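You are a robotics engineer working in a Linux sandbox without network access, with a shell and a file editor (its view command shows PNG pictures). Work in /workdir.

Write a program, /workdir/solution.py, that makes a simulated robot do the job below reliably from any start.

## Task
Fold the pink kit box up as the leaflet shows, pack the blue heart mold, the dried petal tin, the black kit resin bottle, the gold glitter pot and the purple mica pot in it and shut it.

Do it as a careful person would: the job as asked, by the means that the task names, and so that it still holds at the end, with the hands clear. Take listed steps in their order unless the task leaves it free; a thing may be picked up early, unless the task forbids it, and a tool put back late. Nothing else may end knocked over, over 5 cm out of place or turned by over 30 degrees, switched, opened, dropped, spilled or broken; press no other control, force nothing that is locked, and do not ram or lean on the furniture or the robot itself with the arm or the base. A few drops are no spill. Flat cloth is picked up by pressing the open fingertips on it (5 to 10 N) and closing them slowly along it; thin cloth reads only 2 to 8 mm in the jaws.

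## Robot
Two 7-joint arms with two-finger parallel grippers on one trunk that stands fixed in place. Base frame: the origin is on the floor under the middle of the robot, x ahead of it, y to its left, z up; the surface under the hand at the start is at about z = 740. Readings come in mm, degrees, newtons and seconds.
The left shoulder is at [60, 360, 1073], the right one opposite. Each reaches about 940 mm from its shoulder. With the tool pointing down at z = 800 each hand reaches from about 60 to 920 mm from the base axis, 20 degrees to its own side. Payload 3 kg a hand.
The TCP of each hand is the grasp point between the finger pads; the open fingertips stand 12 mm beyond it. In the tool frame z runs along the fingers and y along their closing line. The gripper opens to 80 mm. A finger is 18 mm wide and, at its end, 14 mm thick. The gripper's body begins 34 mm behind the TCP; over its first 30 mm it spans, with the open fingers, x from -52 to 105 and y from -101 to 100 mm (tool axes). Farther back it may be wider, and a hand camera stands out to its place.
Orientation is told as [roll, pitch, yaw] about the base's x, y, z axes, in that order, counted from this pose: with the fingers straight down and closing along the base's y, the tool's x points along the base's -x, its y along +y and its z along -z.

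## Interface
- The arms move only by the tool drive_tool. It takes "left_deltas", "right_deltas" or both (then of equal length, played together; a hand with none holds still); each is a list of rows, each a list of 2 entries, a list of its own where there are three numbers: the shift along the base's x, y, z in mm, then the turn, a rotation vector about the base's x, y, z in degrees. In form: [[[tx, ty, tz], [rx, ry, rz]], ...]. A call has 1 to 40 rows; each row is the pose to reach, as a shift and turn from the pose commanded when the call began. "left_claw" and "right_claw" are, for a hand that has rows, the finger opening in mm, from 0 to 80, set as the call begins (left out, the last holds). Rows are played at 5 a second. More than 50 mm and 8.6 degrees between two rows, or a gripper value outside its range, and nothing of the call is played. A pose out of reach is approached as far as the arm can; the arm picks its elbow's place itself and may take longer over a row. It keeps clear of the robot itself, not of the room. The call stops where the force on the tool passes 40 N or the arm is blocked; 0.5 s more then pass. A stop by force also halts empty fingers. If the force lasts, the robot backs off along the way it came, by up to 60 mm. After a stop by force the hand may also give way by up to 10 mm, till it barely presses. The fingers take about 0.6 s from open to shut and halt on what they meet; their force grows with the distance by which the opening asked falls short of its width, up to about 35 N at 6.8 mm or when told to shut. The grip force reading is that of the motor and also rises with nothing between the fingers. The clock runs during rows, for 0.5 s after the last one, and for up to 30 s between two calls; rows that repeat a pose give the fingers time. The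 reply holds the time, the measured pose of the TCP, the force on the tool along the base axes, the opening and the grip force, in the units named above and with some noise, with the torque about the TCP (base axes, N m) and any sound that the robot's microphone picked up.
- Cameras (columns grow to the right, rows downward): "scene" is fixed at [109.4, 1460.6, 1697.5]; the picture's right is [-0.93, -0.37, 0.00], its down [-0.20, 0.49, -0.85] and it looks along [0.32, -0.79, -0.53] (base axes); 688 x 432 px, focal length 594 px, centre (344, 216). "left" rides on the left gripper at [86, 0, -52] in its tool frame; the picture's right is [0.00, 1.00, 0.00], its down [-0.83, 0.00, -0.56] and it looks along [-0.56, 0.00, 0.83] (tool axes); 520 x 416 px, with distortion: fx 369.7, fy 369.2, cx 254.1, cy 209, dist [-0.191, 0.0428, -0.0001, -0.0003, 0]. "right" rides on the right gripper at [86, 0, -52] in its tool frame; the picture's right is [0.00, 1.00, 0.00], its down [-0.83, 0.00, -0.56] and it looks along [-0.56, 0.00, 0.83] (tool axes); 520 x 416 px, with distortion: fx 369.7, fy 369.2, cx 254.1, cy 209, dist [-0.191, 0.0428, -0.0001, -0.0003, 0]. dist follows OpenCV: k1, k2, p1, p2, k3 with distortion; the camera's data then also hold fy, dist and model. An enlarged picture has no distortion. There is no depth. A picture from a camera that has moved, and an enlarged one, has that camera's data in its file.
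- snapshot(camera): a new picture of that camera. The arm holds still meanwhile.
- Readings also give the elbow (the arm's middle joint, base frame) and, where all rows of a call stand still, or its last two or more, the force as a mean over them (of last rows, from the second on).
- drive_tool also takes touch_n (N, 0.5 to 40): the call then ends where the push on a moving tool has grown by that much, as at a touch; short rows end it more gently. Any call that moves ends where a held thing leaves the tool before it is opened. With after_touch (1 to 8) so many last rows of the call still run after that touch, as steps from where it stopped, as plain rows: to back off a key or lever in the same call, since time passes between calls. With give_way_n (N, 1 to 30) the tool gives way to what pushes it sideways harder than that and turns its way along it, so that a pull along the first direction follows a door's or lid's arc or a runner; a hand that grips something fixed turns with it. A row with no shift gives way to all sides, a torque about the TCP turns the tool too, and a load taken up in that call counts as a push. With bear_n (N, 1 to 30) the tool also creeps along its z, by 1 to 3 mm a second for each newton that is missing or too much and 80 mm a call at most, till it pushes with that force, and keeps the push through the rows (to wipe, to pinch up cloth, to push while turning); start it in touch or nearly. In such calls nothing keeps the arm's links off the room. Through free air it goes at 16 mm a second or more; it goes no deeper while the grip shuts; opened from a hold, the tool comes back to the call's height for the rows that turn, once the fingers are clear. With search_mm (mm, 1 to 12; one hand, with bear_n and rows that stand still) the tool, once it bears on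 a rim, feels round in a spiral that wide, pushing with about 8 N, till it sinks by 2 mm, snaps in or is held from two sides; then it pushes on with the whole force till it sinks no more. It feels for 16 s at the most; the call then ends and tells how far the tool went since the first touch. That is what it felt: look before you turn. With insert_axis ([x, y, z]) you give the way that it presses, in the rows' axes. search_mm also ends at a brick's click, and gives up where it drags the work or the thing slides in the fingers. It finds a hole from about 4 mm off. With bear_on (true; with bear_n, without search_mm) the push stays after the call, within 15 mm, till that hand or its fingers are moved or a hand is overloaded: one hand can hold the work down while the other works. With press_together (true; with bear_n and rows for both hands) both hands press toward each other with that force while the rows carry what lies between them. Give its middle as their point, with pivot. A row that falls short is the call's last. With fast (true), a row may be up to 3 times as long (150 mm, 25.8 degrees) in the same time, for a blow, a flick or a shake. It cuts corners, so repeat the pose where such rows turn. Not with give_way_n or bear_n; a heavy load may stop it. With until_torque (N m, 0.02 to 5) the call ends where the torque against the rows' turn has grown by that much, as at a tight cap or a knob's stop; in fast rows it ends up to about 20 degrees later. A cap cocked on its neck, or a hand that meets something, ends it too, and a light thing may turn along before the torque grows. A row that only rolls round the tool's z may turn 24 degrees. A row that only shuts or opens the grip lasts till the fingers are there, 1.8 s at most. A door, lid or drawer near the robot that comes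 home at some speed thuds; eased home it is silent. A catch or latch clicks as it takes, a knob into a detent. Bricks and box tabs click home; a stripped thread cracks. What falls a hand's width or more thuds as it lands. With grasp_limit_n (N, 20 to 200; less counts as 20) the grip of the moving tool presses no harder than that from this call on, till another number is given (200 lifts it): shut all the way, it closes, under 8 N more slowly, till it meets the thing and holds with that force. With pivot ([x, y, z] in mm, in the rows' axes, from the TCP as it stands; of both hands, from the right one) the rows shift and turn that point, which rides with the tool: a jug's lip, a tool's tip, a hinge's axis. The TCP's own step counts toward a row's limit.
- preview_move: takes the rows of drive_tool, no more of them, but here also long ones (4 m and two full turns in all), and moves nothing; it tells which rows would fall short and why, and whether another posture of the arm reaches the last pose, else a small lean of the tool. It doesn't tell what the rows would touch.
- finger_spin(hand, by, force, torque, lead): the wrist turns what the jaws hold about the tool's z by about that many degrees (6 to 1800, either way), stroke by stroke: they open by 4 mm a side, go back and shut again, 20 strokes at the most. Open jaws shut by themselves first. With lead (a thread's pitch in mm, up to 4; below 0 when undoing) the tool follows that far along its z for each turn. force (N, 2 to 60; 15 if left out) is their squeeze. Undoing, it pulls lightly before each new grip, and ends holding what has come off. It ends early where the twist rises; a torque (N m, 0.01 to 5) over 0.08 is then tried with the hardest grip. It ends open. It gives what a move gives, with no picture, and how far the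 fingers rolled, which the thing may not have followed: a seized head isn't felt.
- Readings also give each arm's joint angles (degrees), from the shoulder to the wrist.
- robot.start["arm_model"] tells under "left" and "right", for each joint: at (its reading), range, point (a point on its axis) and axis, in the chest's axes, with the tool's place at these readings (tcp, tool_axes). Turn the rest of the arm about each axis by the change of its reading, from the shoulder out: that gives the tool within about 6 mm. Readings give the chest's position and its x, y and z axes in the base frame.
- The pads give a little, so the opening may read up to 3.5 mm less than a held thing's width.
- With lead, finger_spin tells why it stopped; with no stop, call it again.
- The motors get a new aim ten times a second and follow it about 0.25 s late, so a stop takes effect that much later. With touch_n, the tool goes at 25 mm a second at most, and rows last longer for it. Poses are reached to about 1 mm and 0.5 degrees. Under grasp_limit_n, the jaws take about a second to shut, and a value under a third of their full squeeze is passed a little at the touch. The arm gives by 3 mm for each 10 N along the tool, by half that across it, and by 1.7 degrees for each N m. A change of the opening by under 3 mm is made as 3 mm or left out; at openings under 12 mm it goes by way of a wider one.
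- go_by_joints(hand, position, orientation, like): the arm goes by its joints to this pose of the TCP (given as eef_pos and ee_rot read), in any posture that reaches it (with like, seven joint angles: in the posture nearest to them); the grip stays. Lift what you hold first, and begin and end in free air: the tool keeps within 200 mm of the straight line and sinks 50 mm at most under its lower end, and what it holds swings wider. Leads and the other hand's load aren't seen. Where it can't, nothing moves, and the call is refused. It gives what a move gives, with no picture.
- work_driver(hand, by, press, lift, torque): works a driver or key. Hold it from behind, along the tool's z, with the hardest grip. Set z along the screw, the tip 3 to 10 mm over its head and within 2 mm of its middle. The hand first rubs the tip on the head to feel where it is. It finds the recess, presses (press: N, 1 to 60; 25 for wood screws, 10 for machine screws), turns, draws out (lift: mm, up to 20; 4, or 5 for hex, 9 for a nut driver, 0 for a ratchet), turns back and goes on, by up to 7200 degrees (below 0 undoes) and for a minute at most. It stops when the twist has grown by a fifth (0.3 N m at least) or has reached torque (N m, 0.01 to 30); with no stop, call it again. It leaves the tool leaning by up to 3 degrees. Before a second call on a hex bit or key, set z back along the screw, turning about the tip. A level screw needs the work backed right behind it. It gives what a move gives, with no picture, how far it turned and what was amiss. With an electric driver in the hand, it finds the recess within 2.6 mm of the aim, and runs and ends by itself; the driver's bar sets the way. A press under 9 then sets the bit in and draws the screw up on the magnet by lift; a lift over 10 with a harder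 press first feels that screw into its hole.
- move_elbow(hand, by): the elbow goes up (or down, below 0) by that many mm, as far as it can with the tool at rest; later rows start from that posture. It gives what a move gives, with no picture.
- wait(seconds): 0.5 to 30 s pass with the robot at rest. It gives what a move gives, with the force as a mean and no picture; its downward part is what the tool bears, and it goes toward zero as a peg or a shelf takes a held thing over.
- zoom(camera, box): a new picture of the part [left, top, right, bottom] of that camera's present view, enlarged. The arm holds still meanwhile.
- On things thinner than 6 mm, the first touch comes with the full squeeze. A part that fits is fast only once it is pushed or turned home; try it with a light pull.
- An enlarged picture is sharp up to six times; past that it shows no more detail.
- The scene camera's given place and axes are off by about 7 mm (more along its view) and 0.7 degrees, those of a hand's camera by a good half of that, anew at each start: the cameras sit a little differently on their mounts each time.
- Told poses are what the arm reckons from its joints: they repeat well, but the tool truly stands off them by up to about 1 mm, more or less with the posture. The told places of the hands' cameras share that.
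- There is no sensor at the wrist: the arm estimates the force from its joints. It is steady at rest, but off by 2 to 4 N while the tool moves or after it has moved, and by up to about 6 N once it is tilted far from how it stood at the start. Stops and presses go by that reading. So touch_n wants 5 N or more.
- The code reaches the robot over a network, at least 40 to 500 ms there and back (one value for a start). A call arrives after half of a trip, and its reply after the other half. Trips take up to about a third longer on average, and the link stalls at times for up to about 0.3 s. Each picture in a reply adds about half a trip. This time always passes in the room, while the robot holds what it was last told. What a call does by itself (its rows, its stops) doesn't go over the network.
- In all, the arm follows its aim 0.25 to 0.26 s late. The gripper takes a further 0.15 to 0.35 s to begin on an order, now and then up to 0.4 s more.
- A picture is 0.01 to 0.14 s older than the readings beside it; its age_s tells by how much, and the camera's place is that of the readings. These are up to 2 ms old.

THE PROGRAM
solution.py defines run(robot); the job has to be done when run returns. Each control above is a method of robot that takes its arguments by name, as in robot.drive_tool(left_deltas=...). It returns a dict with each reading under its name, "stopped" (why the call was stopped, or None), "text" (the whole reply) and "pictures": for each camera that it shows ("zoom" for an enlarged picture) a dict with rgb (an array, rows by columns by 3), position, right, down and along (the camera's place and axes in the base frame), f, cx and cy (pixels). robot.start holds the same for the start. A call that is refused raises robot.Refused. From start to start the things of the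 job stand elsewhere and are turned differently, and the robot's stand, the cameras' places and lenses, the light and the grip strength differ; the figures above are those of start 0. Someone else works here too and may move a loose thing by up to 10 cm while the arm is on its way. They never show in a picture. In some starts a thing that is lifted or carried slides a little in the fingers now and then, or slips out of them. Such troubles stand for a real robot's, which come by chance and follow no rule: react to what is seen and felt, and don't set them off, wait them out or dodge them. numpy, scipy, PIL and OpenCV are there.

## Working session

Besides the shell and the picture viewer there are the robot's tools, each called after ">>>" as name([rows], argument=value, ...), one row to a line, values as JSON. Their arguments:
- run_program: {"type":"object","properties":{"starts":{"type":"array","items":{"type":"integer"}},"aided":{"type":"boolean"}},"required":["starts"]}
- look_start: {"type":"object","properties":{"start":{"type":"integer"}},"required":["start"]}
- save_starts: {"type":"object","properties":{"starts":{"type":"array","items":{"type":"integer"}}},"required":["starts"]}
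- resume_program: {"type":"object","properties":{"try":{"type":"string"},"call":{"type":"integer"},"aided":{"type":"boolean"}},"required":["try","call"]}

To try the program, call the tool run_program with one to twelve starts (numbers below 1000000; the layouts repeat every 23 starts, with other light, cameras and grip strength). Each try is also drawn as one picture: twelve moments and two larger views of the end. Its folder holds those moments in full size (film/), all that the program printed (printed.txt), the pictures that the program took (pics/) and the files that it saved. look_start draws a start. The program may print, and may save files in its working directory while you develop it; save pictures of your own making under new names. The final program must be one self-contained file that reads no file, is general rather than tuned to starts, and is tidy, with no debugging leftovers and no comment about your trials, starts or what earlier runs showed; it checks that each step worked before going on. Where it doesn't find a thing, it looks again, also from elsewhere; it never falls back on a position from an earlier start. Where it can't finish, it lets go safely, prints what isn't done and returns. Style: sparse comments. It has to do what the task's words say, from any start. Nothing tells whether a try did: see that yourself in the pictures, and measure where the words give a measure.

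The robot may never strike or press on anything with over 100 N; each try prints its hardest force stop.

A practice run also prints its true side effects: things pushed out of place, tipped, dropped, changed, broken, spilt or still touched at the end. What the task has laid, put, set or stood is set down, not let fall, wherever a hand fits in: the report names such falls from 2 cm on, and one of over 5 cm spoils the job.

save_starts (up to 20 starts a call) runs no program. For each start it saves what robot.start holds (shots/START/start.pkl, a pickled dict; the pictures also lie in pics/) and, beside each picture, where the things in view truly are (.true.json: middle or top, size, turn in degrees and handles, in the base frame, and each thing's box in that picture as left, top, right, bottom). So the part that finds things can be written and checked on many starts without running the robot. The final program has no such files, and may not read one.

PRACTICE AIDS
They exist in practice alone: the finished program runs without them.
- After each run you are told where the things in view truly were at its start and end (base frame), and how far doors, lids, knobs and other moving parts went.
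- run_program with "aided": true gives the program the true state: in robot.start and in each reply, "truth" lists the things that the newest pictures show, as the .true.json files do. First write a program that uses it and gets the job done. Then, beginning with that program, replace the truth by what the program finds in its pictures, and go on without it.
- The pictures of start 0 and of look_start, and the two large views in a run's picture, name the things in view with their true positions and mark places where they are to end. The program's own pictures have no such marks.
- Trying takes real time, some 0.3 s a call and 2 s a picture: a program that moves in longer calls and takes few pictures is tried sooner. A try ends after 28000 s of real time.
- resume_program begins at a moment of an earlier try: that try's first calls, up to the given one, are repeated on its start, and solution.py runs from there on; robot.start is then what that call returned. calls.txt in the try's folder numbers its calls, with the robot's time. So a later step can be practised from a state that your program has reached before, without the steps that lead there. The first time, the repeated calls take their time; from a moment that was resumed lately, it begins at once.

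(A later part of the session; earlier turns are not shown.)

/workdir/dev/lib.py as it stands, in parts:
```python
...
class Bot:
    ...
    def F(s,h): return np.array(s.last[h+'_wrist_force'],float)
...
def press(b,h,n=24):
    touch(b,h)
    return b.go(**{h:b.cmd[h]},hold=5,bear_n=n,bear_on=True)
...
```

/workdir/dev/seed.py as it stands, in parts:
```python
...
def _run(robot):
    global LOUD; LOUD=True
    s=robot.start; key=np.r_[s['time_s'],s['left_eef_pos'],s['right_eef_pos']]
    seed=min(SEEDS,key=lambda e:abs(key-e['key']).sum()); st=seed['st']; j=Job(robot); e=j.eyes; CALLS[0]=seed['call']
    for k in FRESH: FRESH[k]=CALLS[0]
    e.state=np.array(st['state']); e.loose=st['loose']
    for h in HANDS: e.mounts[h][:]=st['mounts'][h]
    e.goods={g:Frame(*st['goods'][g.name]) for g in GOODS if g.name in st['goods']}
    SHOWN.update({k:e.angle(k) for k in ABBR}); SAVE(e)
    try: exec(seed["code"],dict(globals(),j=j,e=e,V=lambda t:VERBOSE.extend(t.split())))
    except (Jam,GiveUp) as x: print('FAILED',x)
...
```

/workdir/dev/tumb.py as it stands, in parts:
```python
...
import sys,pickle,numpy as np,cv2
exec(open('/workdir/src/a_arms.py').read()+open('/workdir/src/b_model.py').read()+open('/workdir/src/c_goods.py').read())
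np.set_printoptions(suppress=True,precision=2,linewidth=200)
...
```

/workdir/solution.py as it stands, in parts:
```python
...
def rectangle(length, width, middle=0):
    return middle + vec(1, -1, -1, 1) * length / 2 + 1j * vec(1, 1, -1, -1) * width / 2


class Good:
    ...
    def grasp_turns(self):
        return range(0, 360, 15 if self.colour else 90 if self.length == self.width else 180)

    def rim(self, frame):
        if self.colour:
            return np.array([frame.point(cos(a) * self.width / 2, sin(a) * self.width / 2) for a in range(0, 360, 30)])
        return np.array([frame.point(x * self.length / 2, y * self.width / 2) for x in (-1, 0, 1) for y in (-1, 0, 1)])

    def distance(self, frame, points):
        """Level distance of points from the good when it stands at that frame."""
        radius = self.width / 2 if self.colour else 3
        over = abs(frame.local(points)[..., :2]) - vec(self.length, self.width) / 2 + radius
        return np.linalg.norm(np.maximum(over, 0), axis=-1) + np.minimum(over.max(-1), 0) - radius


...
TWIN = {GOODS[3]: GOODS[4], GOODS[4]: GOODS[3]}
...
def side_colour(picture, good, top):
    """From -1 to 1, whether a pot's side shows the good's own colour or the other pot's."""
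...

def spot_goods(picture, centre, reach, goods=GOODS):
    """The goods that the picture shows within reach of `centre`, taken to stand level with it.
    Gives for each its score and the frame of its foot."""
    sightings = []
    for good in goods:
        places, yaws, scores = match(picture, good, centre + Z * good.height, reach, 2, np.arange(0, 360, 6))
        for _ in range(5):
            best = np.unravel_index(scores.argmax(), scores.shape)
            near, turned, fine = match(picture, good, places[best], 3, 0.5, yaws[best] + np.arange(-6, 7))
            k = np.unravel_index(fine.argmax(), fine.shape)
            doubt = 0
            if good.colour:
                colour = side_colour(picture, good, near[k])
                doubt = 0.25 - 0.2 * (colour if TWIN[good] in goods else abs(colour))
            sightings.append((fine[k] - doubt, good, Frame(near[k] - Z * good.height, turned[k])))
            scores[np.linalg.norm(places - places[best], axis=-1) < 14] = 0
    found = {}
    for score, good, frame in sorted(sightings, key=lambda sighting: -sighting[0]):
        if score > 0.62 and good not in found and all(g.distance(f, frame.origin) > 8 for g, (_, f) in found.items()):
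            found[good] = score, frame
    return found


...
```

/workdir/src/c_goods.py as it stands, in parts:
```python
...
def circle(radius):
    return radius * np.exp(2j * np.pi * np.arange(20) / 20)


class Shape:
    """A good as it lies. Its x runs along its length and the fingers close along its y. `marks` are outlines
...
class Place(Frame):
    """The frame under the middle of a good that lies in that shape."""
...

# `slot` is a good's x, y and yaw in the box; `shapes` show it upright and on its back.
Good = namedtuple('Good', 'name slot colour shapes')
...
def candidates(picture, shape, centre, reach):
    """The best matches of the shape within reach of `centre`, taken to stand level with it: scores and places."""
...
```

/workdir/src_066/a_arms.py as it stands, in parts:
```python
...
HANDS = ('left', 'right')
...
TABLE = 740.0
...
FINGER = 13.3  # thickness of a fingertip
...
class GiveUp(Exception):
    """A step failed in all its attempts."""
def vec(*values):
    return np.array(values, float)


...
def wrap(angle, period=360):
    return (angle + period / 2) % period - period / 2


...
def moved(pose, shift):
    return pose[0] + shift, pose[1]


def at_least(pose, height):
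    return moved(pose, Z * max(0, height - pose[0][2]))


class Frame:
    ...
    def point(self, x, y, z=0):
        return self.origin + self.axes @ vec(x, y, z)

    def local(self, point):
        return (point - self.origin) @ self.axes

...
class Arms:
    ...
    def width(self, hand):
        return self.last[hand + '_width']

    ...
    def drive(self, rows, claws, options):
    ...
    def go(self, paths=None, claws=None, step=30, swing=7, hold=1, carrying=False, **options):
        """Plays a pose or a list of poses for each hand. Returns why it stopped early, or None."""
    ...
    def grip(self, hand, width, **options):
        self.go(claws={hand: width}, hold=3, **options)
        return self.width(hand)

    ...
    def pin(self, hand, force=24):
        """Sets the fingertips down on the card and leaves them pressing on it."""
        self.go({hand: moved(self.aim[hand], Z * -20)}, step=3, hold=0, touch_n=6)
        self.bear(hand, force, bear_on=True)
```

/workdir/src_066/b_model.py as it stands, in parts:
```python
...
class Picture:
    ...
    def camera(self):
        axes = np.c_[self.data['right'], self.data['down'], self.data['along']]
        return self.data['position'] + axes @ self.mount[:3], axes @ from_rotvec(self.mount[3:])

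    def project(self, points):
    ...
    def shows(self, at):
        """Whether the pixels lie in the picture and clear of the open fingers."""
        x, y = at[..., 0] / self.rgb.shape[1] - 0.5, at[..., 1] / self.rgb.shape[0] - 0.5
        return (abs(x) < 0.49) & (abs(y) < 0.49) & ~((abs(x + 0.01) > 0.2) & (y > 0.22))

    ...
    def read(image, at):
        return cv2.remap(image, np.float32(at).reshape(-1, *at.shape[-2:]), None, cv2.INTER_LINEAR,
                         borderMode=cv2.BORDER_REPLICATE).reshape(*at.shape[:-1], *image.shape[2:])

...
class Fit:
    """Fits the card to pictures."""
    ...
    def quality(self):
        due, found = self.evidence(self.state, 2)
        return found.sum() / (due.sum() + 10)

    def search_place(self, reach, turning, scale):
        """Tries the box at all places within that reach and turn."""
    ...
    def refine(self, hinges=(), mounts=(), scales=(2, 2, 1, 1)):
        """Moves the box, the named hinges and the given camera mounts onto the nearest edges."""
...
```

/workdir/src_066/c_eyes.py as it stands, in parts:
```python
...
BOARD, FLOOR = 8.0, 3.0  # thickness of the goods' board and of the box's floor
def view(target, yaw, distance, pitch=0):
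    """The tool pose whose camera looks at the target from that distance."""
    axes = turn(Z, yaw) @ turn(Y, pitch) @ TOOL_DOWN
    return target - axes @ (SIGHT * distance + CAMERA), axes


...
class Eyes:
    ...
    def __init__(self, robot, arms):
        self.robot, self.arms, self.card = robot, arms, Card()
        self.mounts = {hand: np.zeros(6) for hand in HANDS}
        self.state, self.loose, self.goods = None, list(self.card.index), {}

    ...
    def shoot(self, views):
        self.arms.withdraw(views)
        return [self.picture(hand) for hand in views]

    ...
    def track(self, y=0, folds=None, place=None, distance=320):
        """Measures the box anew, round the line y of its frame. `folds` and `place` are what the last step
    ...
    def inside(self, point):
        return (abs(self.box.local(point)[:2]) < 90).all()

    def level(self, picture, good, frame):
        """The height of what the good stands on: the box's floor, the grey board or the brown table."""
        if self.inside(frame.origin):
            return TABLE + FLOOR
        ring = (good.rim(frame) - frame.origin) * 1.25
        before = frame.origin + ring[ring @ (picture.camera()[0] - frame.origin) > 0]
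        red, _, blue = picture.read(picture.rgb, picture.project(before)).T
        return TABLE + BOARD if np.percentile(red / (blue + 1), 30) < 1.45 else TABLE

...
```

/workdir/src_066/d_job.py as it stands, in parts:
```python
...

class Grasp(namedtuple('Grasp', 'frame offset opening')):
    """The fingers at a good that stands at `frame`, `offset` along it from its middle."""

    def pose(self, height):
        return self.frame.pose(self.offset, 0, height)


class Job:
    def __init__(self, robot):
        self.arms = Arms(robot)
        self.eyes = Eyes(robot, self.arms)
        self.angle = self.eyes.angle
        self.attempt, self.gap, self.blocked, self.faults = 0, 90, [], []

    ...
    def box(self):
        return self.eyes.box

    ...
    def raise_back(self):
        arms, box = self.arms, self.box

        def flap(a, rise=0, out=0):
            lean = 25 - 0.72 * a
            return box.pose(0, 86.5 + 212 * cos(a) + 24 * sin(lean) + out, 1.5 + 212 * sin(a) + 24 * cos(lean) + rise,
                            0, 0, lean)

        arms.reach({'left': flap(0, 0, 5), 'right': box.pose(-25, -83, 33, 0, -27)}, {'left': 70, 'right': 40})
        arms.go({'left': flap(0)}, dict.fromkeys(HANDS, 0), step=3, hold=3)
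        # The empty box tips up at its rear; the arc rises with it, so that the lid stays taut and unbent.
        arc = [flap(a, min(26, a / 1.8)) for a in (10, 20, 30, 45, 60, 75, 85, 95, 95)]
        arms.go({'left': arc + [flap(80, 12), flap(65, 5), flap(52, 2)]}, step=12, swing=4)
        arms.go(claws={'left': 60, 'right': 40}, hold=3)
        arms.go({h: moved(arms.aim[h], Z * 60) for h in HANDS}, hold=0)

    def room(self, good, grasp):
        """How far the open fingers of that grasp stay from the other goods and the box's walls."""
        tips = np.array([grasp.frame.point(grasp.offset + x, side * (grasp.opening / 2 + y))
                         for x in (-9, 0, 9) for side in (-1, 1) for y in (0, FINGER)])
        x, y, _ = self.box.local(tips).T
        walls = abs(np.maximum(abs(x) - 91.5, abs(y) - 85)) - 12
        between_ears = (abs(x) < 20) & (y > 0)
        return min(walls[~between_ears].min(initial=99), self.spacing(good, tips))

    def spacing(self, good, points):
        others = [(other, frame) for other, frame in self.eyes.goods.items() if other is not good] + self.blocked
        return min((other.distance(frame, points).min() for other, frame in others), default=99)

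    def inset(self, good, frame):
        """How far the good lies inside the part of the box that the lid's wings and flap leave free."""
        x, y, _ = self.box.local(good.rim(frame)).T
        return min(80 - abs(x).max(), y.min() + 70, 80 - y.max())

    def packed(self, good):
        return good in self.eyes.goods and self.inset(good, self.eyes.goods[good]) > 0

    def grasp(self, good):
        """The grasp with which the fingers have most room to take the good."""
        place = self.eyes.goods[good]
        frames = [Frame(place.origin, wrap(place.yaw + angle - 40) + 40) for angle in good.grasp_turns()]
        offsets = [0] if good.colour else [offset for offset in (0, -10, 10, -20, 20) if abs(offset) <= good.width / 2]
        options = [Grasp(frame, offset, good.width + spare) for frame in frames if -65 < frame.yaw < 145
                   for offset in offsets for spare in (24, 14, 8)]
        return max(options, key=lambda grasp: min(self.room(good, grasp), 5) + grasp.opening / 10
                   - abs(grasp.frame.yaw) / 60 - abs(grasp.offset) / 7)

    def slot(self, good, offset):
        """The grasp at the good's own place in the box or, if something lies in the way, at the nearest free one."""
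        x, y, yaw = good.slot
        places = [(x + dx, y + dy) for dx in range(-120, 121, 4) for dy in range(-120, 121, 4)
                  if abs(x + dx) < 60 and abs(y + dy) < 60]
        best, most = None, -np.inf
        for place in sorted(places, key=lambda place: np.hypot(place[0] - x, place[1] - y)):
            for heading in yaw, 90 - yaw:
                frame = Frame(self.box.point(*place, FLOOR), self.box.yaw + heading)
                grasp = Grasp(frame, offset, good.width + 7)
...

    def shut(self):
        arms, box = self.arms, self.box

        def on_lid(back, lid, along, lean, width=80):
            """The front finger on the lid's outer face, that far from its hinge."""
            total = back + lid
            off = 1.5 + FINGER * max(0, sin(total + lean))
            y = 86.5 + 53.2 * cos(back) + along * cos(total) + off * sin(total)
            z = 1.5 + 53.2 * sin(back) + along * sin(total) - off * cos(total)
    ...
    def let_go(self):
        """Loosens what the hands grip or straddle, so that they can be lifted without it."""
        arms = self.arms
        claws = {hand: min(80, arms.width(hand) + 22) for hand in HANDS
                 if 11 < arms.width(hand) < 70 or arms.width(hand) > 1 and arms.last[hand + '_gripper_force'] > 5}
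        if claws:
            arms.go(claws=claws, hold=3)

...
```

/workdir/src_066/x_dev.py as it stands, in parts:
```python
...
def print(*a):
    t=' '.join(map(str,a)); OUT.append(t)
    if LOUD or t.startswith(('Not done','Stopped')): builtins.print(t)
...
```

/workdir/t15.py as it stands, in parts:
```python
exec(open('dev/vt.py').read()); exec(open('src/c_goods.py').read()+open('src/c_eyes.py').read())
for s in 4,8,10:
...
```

```bash
cd /workdir; python3 - <<'E'
p='src/c_goods.py'; s=open(p).read()
a=s.index("# `slot` is a good's"); b=s.index("TWIN = ")
s=s[:a]+'''# `slot` is a good's x, y and yaw in the box; `shapes` show it upright, then as it may lie after a fall.
Good = namedtuple('Good', 'name slot colour shapes')
HEART = np.array([6, 10.5 + 5j, 9.5 + 12j, 3 + 16j, -5 + 13j, -18, -5 - 13j, 3 - 16j, 9.5 - 12j, 10.5 - 5j])
POT = (Shape((40, 40, 22), (rectangle(13, 27), 2), (circle(18.9), 0), is_round=True),
       Shape((40, 40, 20), (circle(19), 0), is_round=True))
GOODS = [
    Good('blue heart mold', (33, -31, 90), None,
         (Shape((48, 48, 18), (rectangle(47, 47), 1.5), (HEART, 0)),
          Shape((48, 48, 18), (rectangle(47, 47), 1)),
          Shape((48, 18, 47), (rectangle(47, 17.5), 1)))),
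    Good('dried petal tin', (32, 38, 90), None,
         (Shape((62, 40, 18), (rectangle(25, 29), 0), (rectangle(61, 39.5), 0)),
          Shape((62, 40, 17), (rectangle(61, 39.5), 0)),
          Shape((62, 18, 39), (rectangle(61, 18), 0)))),
    Good('black kit resin bottle', (-35, 3, 0), None,
         (Shape((72, 30, 20), (rectangle(32, 22, -8.5), 1), (rectangle(19, 14.5, 24), 1)),
          Shape((72, 30, 16), (rectangle(52, 30, -10), -1), (rectangle(18, 17, 26), 2)),
          Shape((72, 20, 24), (rectangle(52, 21, -10), -1), (rectangle(18, 17, 26), 2)))),
    Good('gold glitter pot', (-36, 48, 90), 'gold', POT),
    Good('purple mica pot', (-36, -42, 90), 'purple', POT)]
'''+s[b:]
a=s.index("def spot_goods")
s=s[:a]+'''def off_colour(picture, good, place):
    """From 0 to 1, how unlike a tumbled good the place is. All but the pots are less red than table and box."""
    middle = (place.rim() + place.origin) / 2 + Z * place.shape.height
    red, green, blue = np.log(picture.read(picture.rgb, picture.project(middle)).T + 20)
    if good.colour:
        return np.mean((green - blue if good.colour == 'gold' else blue - green) < 0.18)
    return np.clip(6 * np.percentile(red - green, 70), 0, 1)


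def spot_goods(picture, centre, reach, goods, fallen):
    """The score and place of each of the goods that the picture shows. Fallen ones may lie any way up."""
    sightings = []
    for good in goods:
        for shape in good.shapes if good in fallen else good.shapes[:1]:
            for score, place in candidates(picture, shape, centre, reach):
                if shape is not good.shapes[0]:
                    score -= 0.32 * off_colour(picture, good, place)
                elif good.colour:
                    colour = side_colour(picture, good, place.origin)
                    score -= 0.25 - 0.2 * (colour if TWIN[good] in goods else abs(colour))
                sightings.append((score, good, place))
    found = {}
    for score, good, place in sorted(sightings, key=lambda sighting: -sighting[0]):
        if score > 0.62 and good not in found and all(p.distance(place.origin) > 8 for _, p in found.values()):
            found[good] = score, place
    return found
'''
open(p,'w').write(s)

p='src/c_eyes.py'; s=open(p).read()
s=s.replace("self.state, self.loose, self.goods = None, list(self.card.index), {}","self.state, self.loose, self.goods, self.fallen = None, list(self.card.index), {}, set()")
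a=s.index("    def level(self")
s=s[:a]+'''    def level(self, picture, place):
        """The height of what a good stands on: the box's floor, the grey board or the brown table."""
        if self.inside(place.origin):
            return TABLE + FLOOR
        ring = (place.rim() - place.origin) * 1.25
        before = place.origin + ring[ring @ (picture.camera()[0] - place.origin) > 0]
        red, _, blue = picture.read(picture.rgb, picture.project(before)).T
        return TABLE + BOARD if np.percentile(red / (blue + 1), 30) < 1.45 else TABLE

    def spot(self, picture, centre, reach, among=GOODS):
        seen = spot_goods(picture, centre, reach, among, self.fallen)
        for good, (score, place) in list(seen.items()):
            level, eye = self.level(picture, place), picture.camera()[0] - Z * place.shape.height
            if level != centre[2]:
                foot = place.origin + (place.origin - eye) * (level - centre[2]) / (centre[2] - eye[2])
                seen[good] = spot_goods(picture, vec(*foot[:2], level), 6, [good], self.fallen).get(good, seen[good])
        return seen

    def note(self, good, place, sure):
        """Keeps a sighting. A pot's colour hardly shows from above, so a pot that is seen on the wrong side of
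        the box's walls is taken for the other one."""
        if good in TWIN and good in self.goods and self.inside(self.goods[good].origin) != self.inside(place.origin):
            good = TWIN[good]
        if sure or good not in self.goods:
            self.goods[good] = place

    def look_into_box(self):
        """Measures the box from the right hand and notes which goods lie in it."""
        for _ in range(2):
            picture, = self.shoot({'right': view(self.box.origin, self.box.yaw, 290, 12)})
            fit = Fit(self.card, [picture], self.state)
            fit.search_place(12, 4, 2)
            fit.refine()
            if fit.quality() > 0.55:
                self.state = fit.state
                break
            self.track()
        self.goods = {good: place for good, place in self.goods.items() if not self.inside(place.origin)}
        for good, (score, place) in spot_goods(picture, self.box.point(0, 0, FLOOR), 90, GOODS, self.fallen).items():
            if self.inside(place.origin):
                self.note(good, place, score > 0.7)

    def search(self, good, first=0):
        """Scans the table until it sees the good; returns whether it did."""
        spots = [(680, -150), (620, -270), (780, -200), (740, 0), (580, -110)]
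        for x, y in spots[first:] + spots[:first]:
            centre = vec(x, y, TABLE + BOARD)
            picture, = self.shoot({'right': view(centre, 0, 360, 15)})
            for other, (score, place) in self.spot(picture, centre, 200).items():
                if not self.inside(place.origin):
                    self.note(other, place, score > 0.75)
            if good in self.goods:
                return True
        self.fallen.add(good)
        return False

    def look_at(self, good, reach, among=GOODS):
        """Measures the good anew from where the hand stands; returns whether it is still within that reach."""
        seen = self.spot(self.picture('right'), self.goods.pop(good).origin, reach, among)
        for other, (score, place) in seen.items():
            if score > (0.68 if other is good else 0.8):
                self.note(other, place, True)
        return good in self.goods
'''
open(p,'w').write(s)

p='src/d_job.py'; s=open(p).read()
s=s.replace('''class Grasp(namedtuple('Grasp', 'frame offset opening')):
    """The fingers at a good that stands at `frame`, `offset` along it from its middle."""

    def pose(self, height):
        return self.frame.pose(self.offset, 0, height)''','''class Grasp(namedtuple('Grasp', 'place offset opening')):
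    """The fingers at a good that lies at `place`, `offset` along it from its middle."""

    def pose(self, height):
        return self.place.pose(self.offset, 0, height)''')
s=s.replace("self.attempt, self.gap, self.blocked, self.faults = 0, 90, [], []","self.attempt, self.gap, self.blocked, self.dropped, self.faults = 0, 90, [], set(), []")
s=s.replace('''        arms.go({h: moved(arms.aim[h], Z * 60) for h in HANDS}, hold=0)
''','''        arms.go({h: moved(arms.aim[h], Z * 60) for h in HANDS}, hold=0)
        # Holding the box by its front wall draws the inner wall up a little, so it is pressed home again.
        arms.reach({'right': box.pose(0, -80, 66, 90)}, {'right': 0})
        arms.pin('right', 28)
''')
a=s.index("    def room(self"); b=s.index("    def shut(self)")
s=s[:a]+'''    def room(self, good, grasp):
        """How far the open fingers of that grasp stay from the other goods and the box's walls."""
        tips = np.array([grasp.place.point(grasp.offset + x, side * (grasp.opening / 2 + y))
                         for x in (-9, 0, 9) for side in (-1, 1) for y in (0, FINGER)])
        x, y, _ = self.box.local(tips).T
        walls = abs(np.maximum(abs(x) - 91.5, abs(y) - 85)) - 12
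        between_ears = (abs(x) < 20) & (y > 0)
        return min(walls[~between_ears].min(initial=99), self.spacing(good, tips))

    def spacing(self, good, points):
        others = [place for other, place in self.eyes.goods.items() if other is not good] + self.blocked
        return min((place.distance(points).min() for place in others), default=99)

    def inset(self, place):
        """How far a good lies inside the part of the box that the lid's wings and flap leave free."""
        x, y, _ = self.box.local(place.rim()).T
        return min(80 - abs(x).max(), y.min() + 70, 80 - y.max())

    def packed(self, good):
        return good in self.eyes.goods and good not in self.dropped and self.inset(self.eyes.goods[good]) > 0

    def grasp(self, good):
        """The grasp with which the fingers have most room to take the good."""
        place = self.eyes.goods[good]
        shape = place.shape
        turned = [Place(place.origin, wrap(place.yaw + angle - 40) + 40, shape) for angle in shape.grasp_turns()]
        offsets = [offset for offset in (0, -10, 10, -20, 20) if abs(offset) <= shape.width / 2 * (not shape.is_round)]
        options = [Grasp(way, offset, shape.width + spare) for way in turned if -65 < way.yaw < 145
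                   for offset in offsets for spare in (24, 14, 8)]
        return max(options, key=lambda grasp: min(self.room(good, grasp), 5) + grasp.opening / 10
                   - abs(grasp.place.yaw) / 60 - abs(grasp.offset) / 7)

    def slot(self, good, taken):
        """The grasp at the good's own place in the box or, if something lies in the way, at the nearest free one."""
        x, y, yaw = good.slot
        shape = taken.place.shape
        spots = [(x + dx, y + dy) for dx in range(-120, 121, 4) for dy in range(-120, 121, 4)
                 if abs(x + dx) < 60 and abs(y + dy) < 60]
        best, most = None, -np.inf
        for spot in sorted(spots, key=lambda spot: np.hypot(spot[0] - x, spot[1] - y)):
            for heading in yaw, 90 - yaw:
                place = Place(self.box.point(*spot, FLOOR), self.box.yaw + heading, shape)
                grasp = Grasp(place, taken.offset, shape.width + 7)
                margin = min(self.inset(place), self.spacing(good, place.rim()), self.room(good, grasp) + 1)
                if margin > 3:
                    return grasp
                if margin > most:
                    best, most = grasp, margin
        return best

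    def pick(self, good):
        """Returns the grasp with which the good is held, or None."""
        arms, eyes = self.arms, self.eyes
        for height, reach, among in (115, 120, GOODS), (max(42, TABLE + 66 - eyes.goods[good].origin[2]), 24, [good]):
            grasp = self.grasp(good)
            over = grasp.pose(height)
            arms.go({'right': [at_least(arms.aim['right'], over[0][2]), over]}, {'right': grasp.opening}, step=40, hold=2)
            if not eyes.look_at(good, reach, among):
                return None
        grasp = self.grasp(good)
        if self.room(good, grasp) < -1 and not all(map(self.packed, GOODS[GOODS.index(good) + 1:])):
            raise GiveUp(f'packing the {good.name}, which is hemmed in')
        arms.go({'right': grasp.pose(30)}, {'right': grasp.opening}, step=12, hold=0)
        if not arms.go({'right': grasp.pose(8)}, step=5, touch_n=9):
            if abs(arms.grip('right', 0, grasp_limit_n=28) - grasp.place.shape.width) < 5:
                return grasp
            arms.grip('right', grasp.opening)
        return None

    def set_down(self, good, grasp):
        """Carries the good there and lets it go if it stands at the right height. Returns whether the hand is empty."""
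        arms, high = self.arms, TABLE + 92
        if not arms.go({'right': [at_least(arms.aim['right'], high), at_least(grasp.pose(8), high)]}, carrying=True):
            arms.go({'right': grasp.pose(5.5)}, step=4, touch_n=8, carrying=True)
        if arms.grip('right', 0) < grasp.place.shape.width - 8:
            print(f'The {good.name} slipped out of the fingers.')
            self.dropped.add(good)
            self.eyes.fallen.add(good)
        elif arms.pose('right')[0][2] > grasp.pose(19)[0][2]:
            return False
        else:
            arms.grip('right', arms.width('right') + 8)
            self.dropped.discard(good)
        return True

    def pack(self, good):
        if good not in self.eyes.goods and not self.eyes.search(good, self.attempt % 5):
            return
        taken = self.pick(good)
        self.eyes.goods.pop(good, None)
        if taken:
            slot, empty = self.slot(good, taken), False
            with suppress(Jam):
                empty = self.set_down(good, slot)
            if not empty:
                self.blocked += [slot.place] * self.attempt
                if not self.set_down(good, taken):
                    self.let_go()

'''+s[b:]
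open(p,'w').write(s)
E
cat > src/y_drop.py <<'E'


# ---- dev only: lets each good go once on the way, to see how it lands and whether it is recovered
_set_down=Job.set_down; DROPPED=set(); RNG=[]
def set_down(s,good,grasp):
    arms=s.arms
    if good.name in DROPPED: return _set_down(s,good,grasp)
    DROPPED.add(good.name); go=arms.go
    if not RNG: RNG.append(np.random.default_rng(int(NOW['time_s']*10)))
    def once(paths,*a,**k):
        arms.go=go
        up=paths['right'][0]; go({'right':up},hold=0)
        rows=arms.rows({'right':paths['right'][1:]},30,7)['right']; n=len(rows)
        far=[i for i,r in enumerate(rows) if s.box.local(r[0])[1]>-165]
        i=max(0,int(RNG[0].choice(far))-2)
        if i: arms.drive({'right':rows[:i]},{},{})
        arms.drive({'right':(rows[i:]+rows[-1:]*5)[:5]},{'right':min(80,arms.width('right')+8)},{})
        arms.grip('right',0); t=TRUTH.get(good.name)
        if t: print(f'#{CALLS[0]} DROP',good.name,'from',s.box.local(rows[min(n-1,i+2)][0])[:2].round(),'to',s.box.local(vec(*t['centre'])).round(),'tilt',t['tilt'])
        return 'held thing left'
    arms.go=once
    return _set_down(s,good,grasp)
Job.set_down=set_down
E
sed -i "s/('' if g.colour else f'\/{wrap(f.yaw-t\[\"yaw\"\],90):.0f}')/('' if g.colour else f'\/{wrap(f.yaw-t[\"yaw\"],90):.0f}')+(f' S{g.shapes.index(f.shape)}T{t[\"tilt\"]}' if t['tilt']>5 or f.shape is not g.shapes[0] else '')/" src/x_dev.py
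sed -i "s/e.goods={g:Frame(\*st\['goods'\]\[g.name\])/e.goods={g:Place(*st['goods'][g.name],g.shapes[0])/" dev/seed.py
grep -n "S{g.shapes" src/x_dev.py | cut -c1-250; bash mk.sh a_arms.py b_model.py c_goods.py c_eyes.py d_job.py x_dev.py y_drop.py; python3 -m pyflakes solution.py 2>/dev/null | head; sed -n 1,200p dev/mock3.py
```

```text
70:        if t: w[-1]+=f'e{np.linalg.norm(f.origin[:2]-t["centre"][:2]):.1f}'+('' if g.colour else f'/{wrap(f.yaw-t["yaw"],90):.0f}')+(f' S{g.shapes.index(f.shape)}T{t["tilt"]}' if t['tilt']>5 or f.shape is not g.shapes[0] else '')
import sys,pickle,json,numpy as np,runpy,io,contextlib
from scipy.spatial.transform import Rotation as Rot
L=runpy.run_path('dev/lib.py')
def load():
    G={'__name__':'m'}; exec(compile(open('solution.py').read(),'solution.py','exec'),G); return G
class Mock:
    class Refused(Exception): pass
    def __init__(s,i,G):
        st=pickle.load(open(f'shots/{i}/start.pkl','rb')); s.G=G
        s.p={h:(np.array(st[h+'_eef_pos']),L['rpy'](*st[h+'_ee_rot'])) for h in ('left','right')}
        s.T={t['name']:t for j in (0,i) for t in json.load(open(f'shots/{j}/pics/000_scene.true.json'))['things'] if 'now' not in t}
        s.w={'left':80,'right':80}; s.start=s.reply(); s.out={}; s.n=0; s.held=0
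    def reply(s):
        r=dict(stopped=None,text='time_s',pictures={},time_s=0)
        for h,(p,R) in s.p.items():
            r[h+'_eef_pos']=list(p); r[h+'_ee_rot']=list(Rot.from_matrix(R@L['R0']).as_euler('xyz',degrees=True)); r[h+'_wrist_force']=[0,0,0]; r[h+'_width']=s.w[h]; r[h+'_joint angles']=[0]*7
        return r
    def drive_tool(s,**k):
        stop=None; rows={h:[(s.p[h][0]+d[0],Rot.from_rotvec(d[1],degrees=True).as_matrix()@s.p[h][1]) for d in k[h+'_deltas']] for h in s.p if h+'_deltas' in k}
        N=len(next(iter(rows.values()))); s.n+=N
        c=[];pl=[];d=[]
        for i in sorted(set(list(range(0,N,2))+[N-1])):
            P=[rows[h][i] if h in rows else s.p[h] for h in ('left','right')]
            c.append((L['clearance'](*P),i)); pl.append(L['planner'](*P)); d+=[L['skeleton'](h,rows[h][i])[3] for h in rows]
        xm=min(p[0] for h in rows for p,_ in rows[h])
        if min(c)[0]<8 or min(pl)<12 or max(d)>712 or xm<450: s.out.setdefault(s.G['WHERE'](3),[]).append(f'{s.G["STEP"][0]} c{min(c)[0]:.0f}@{min(c)[1]}/{N} p{min(pl):.0f} r{max(d):.0f} x{xm:.0f}')
        for h in rows:
            p,R=rows[h][-1]
            if 'touch_n' in k and p[2]<755 and k['touch_n']<7: p[2]=755; stop='as much as was asked'
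            s.p[h]=(p,R); s.w[h]=k.get(h+'_claw',s.w[h])
            if s.w[h]==0 and 'grasp_limit_n' in k: s.w[h]=s.held
        r=s.reply(); r['stopped']=stop; return r
for i in map(int,sys.argv[1:]):
    G=load(); m=Mock(i,G); J,E=G['Job'],G['Eyes']; F=G['Frame']; Fit=G['Fit']
    t=m.T['pink kit box']; true=np.r_[t['centre'][:2],t['yaw'],np.zeros(14)]
    E.picture=lambda s,h:None
    class FakeFit:
        def __init__(s,card,pictures,state): s.state=np.array(state,float) if G['STEP'][0] else true.copy()
        def search_place(s,*a,**k): pass
        refine=settle=search_place
        def quality(s): return 1
        def score(s,*a): return 1
    G['Fit']=FakeFit; G['REPORT']=lambda *a:0; G['GOODREP']=lambda *a:''
    world={g:F((*m.T[g.name]['centre'][:2],748),m.T[g.name]['yaw']+90) for g in G['GOODS']}
    E.spot=lambda s,p,c,r,a=G['GOODS']:G['spot_goods'](p,c,r,a)
    G['spot_goods']=lambda p,c,r,goods=G['GOODS']:{g:(0.9,f) for g,f in world.items() if g in goods and abs(f.origin-c)[:2].max()<r}
    def gap(s): s.shoot(G['box_views'](s.box.origin,420)); return 0
    E.lid_gap=gap
    sd,pk,lt=J.set_down,J.pick,J.latch
    def set_down(s,good,g):
        frame=g.frame; world[good]=frame; print(good.name,s.box.local(frame.origin).round(),round(frame.yaw-s.box.yaw),file=sys.stderr if len(sys.argv)==2 else None); return sd(s,good,g)
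    def pick(s,g):
        m.held=g.width; r=pk(s,g); print('  took',round(r.frame.yaw),r.offset,round(s.room(g,r)),file=sys.stderr if len(sys.argv)==2 else None); return r
    def latch(s): s.arms.clicks=2; lt(s)
    J.set_down,J.pick,J.latch=set_down,pick,latch
    with contextlib.redirect_stdout(io.StringIO()): G['_run'](G['Spy'](m))
    print(i,'rows',m.n,[l for l in G['OUT'] if l.startswith(('Not','Stopp'))])
    for k,v in m.out.items(): print('  ',k,v)
```

```bash
cd /workdir; python3 - <<'E'
p='dev/mock3.py'; s=open(p).read()
s=s.replace("world={g:F((*m.T[g.name]['centre'][:2],748),m.T[g.name]['yaw']+90) for g in G['GOODS']}","world={g:G['Place']((*m.T[g.name]['centre'][:2],748),m.T[g.name]['yaw']+90,g.shapes[0]) for g in G['GOODS']}")
s=s.replace("G['spot_goods'](p,c,r,a)","G['spot_goods'](p,c,r,a,0)").replace("lambda p,c,r,goods=G['GOODS']:","lambda p,c,r,goods,fallen:")
s=s.replace("frame=g.frame","frame=g.place").replace("m.held=g.width","m.held=g.shapes[0].width").replace("r.frame.yaw","r.place.yaw")
s=s.replace("if s.w[h]==0 and 'grasp_limit_n' in k: s.w[h]=s.held","if s.w[h]==0 and ('grasp_limit_n' in k or 'set_down' in s.G['WHERE'](3)): s.w[h]=s.held")
open(p,'w').write(s)
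E
bash mk.sh a_arms.py b_model.py c_goods.py c_eyes.py d_job.py x_dev.py; python3 dev/mock3.py 0; python3 dev/mock3.py 9 12; bash mk.sh a_arms.py b_model.py c_goods.py c_eyes.py d_job.py x_dev.py y_drop.py
```

```text
0 rows 2140 []
   reach:181<fold_ear:879<fold_tray:1213 ['box c141@8/12 p141 r590 x436', 'box c141@12/16 p150 r547 x402']
   fold_ear:884<fold_tray:1213 ['box c59@22/23 p86 r414 x443', 'box c59@22/23 p70 r574 x408']
9 rows 2179 []
   reach:181<fold_ear:879<fold_tray:1213 ['box c141@8/12 p141 r590 x436', 'box c141@12/16 p150 r547 x402']
   fold_ear:884<fold_tray:1213 ['box c59@22/23 p86 r414 x443', 'box c59@22/23 p70 r574 x408']
12 rows 2138 []
   reach:181<fold_ear:879<fold_tray:1213 ['box c141@8/12 p141 r590 x436', 'box c141@12/16 p150 r547 x402']
   fold_ear:884<fold_tray:1213 ['box c59@22/23 p86 r414 x443', 'box c59@22/23 p70 r574 x408']
  took -3 0 20
blue heart mold [ 33. -31.   3.] 90
  took 5 0 28
dried petal tin [32. 38.  3.] 90
  took 6 0 47
black kit resin bottle [-35.   3.   3.] 0
  took -3 0 39
gold glitter pot [-36.  48.   3.] 90
  took -6 0 62
purple mica pot [-36. -42.   3.] 90
```

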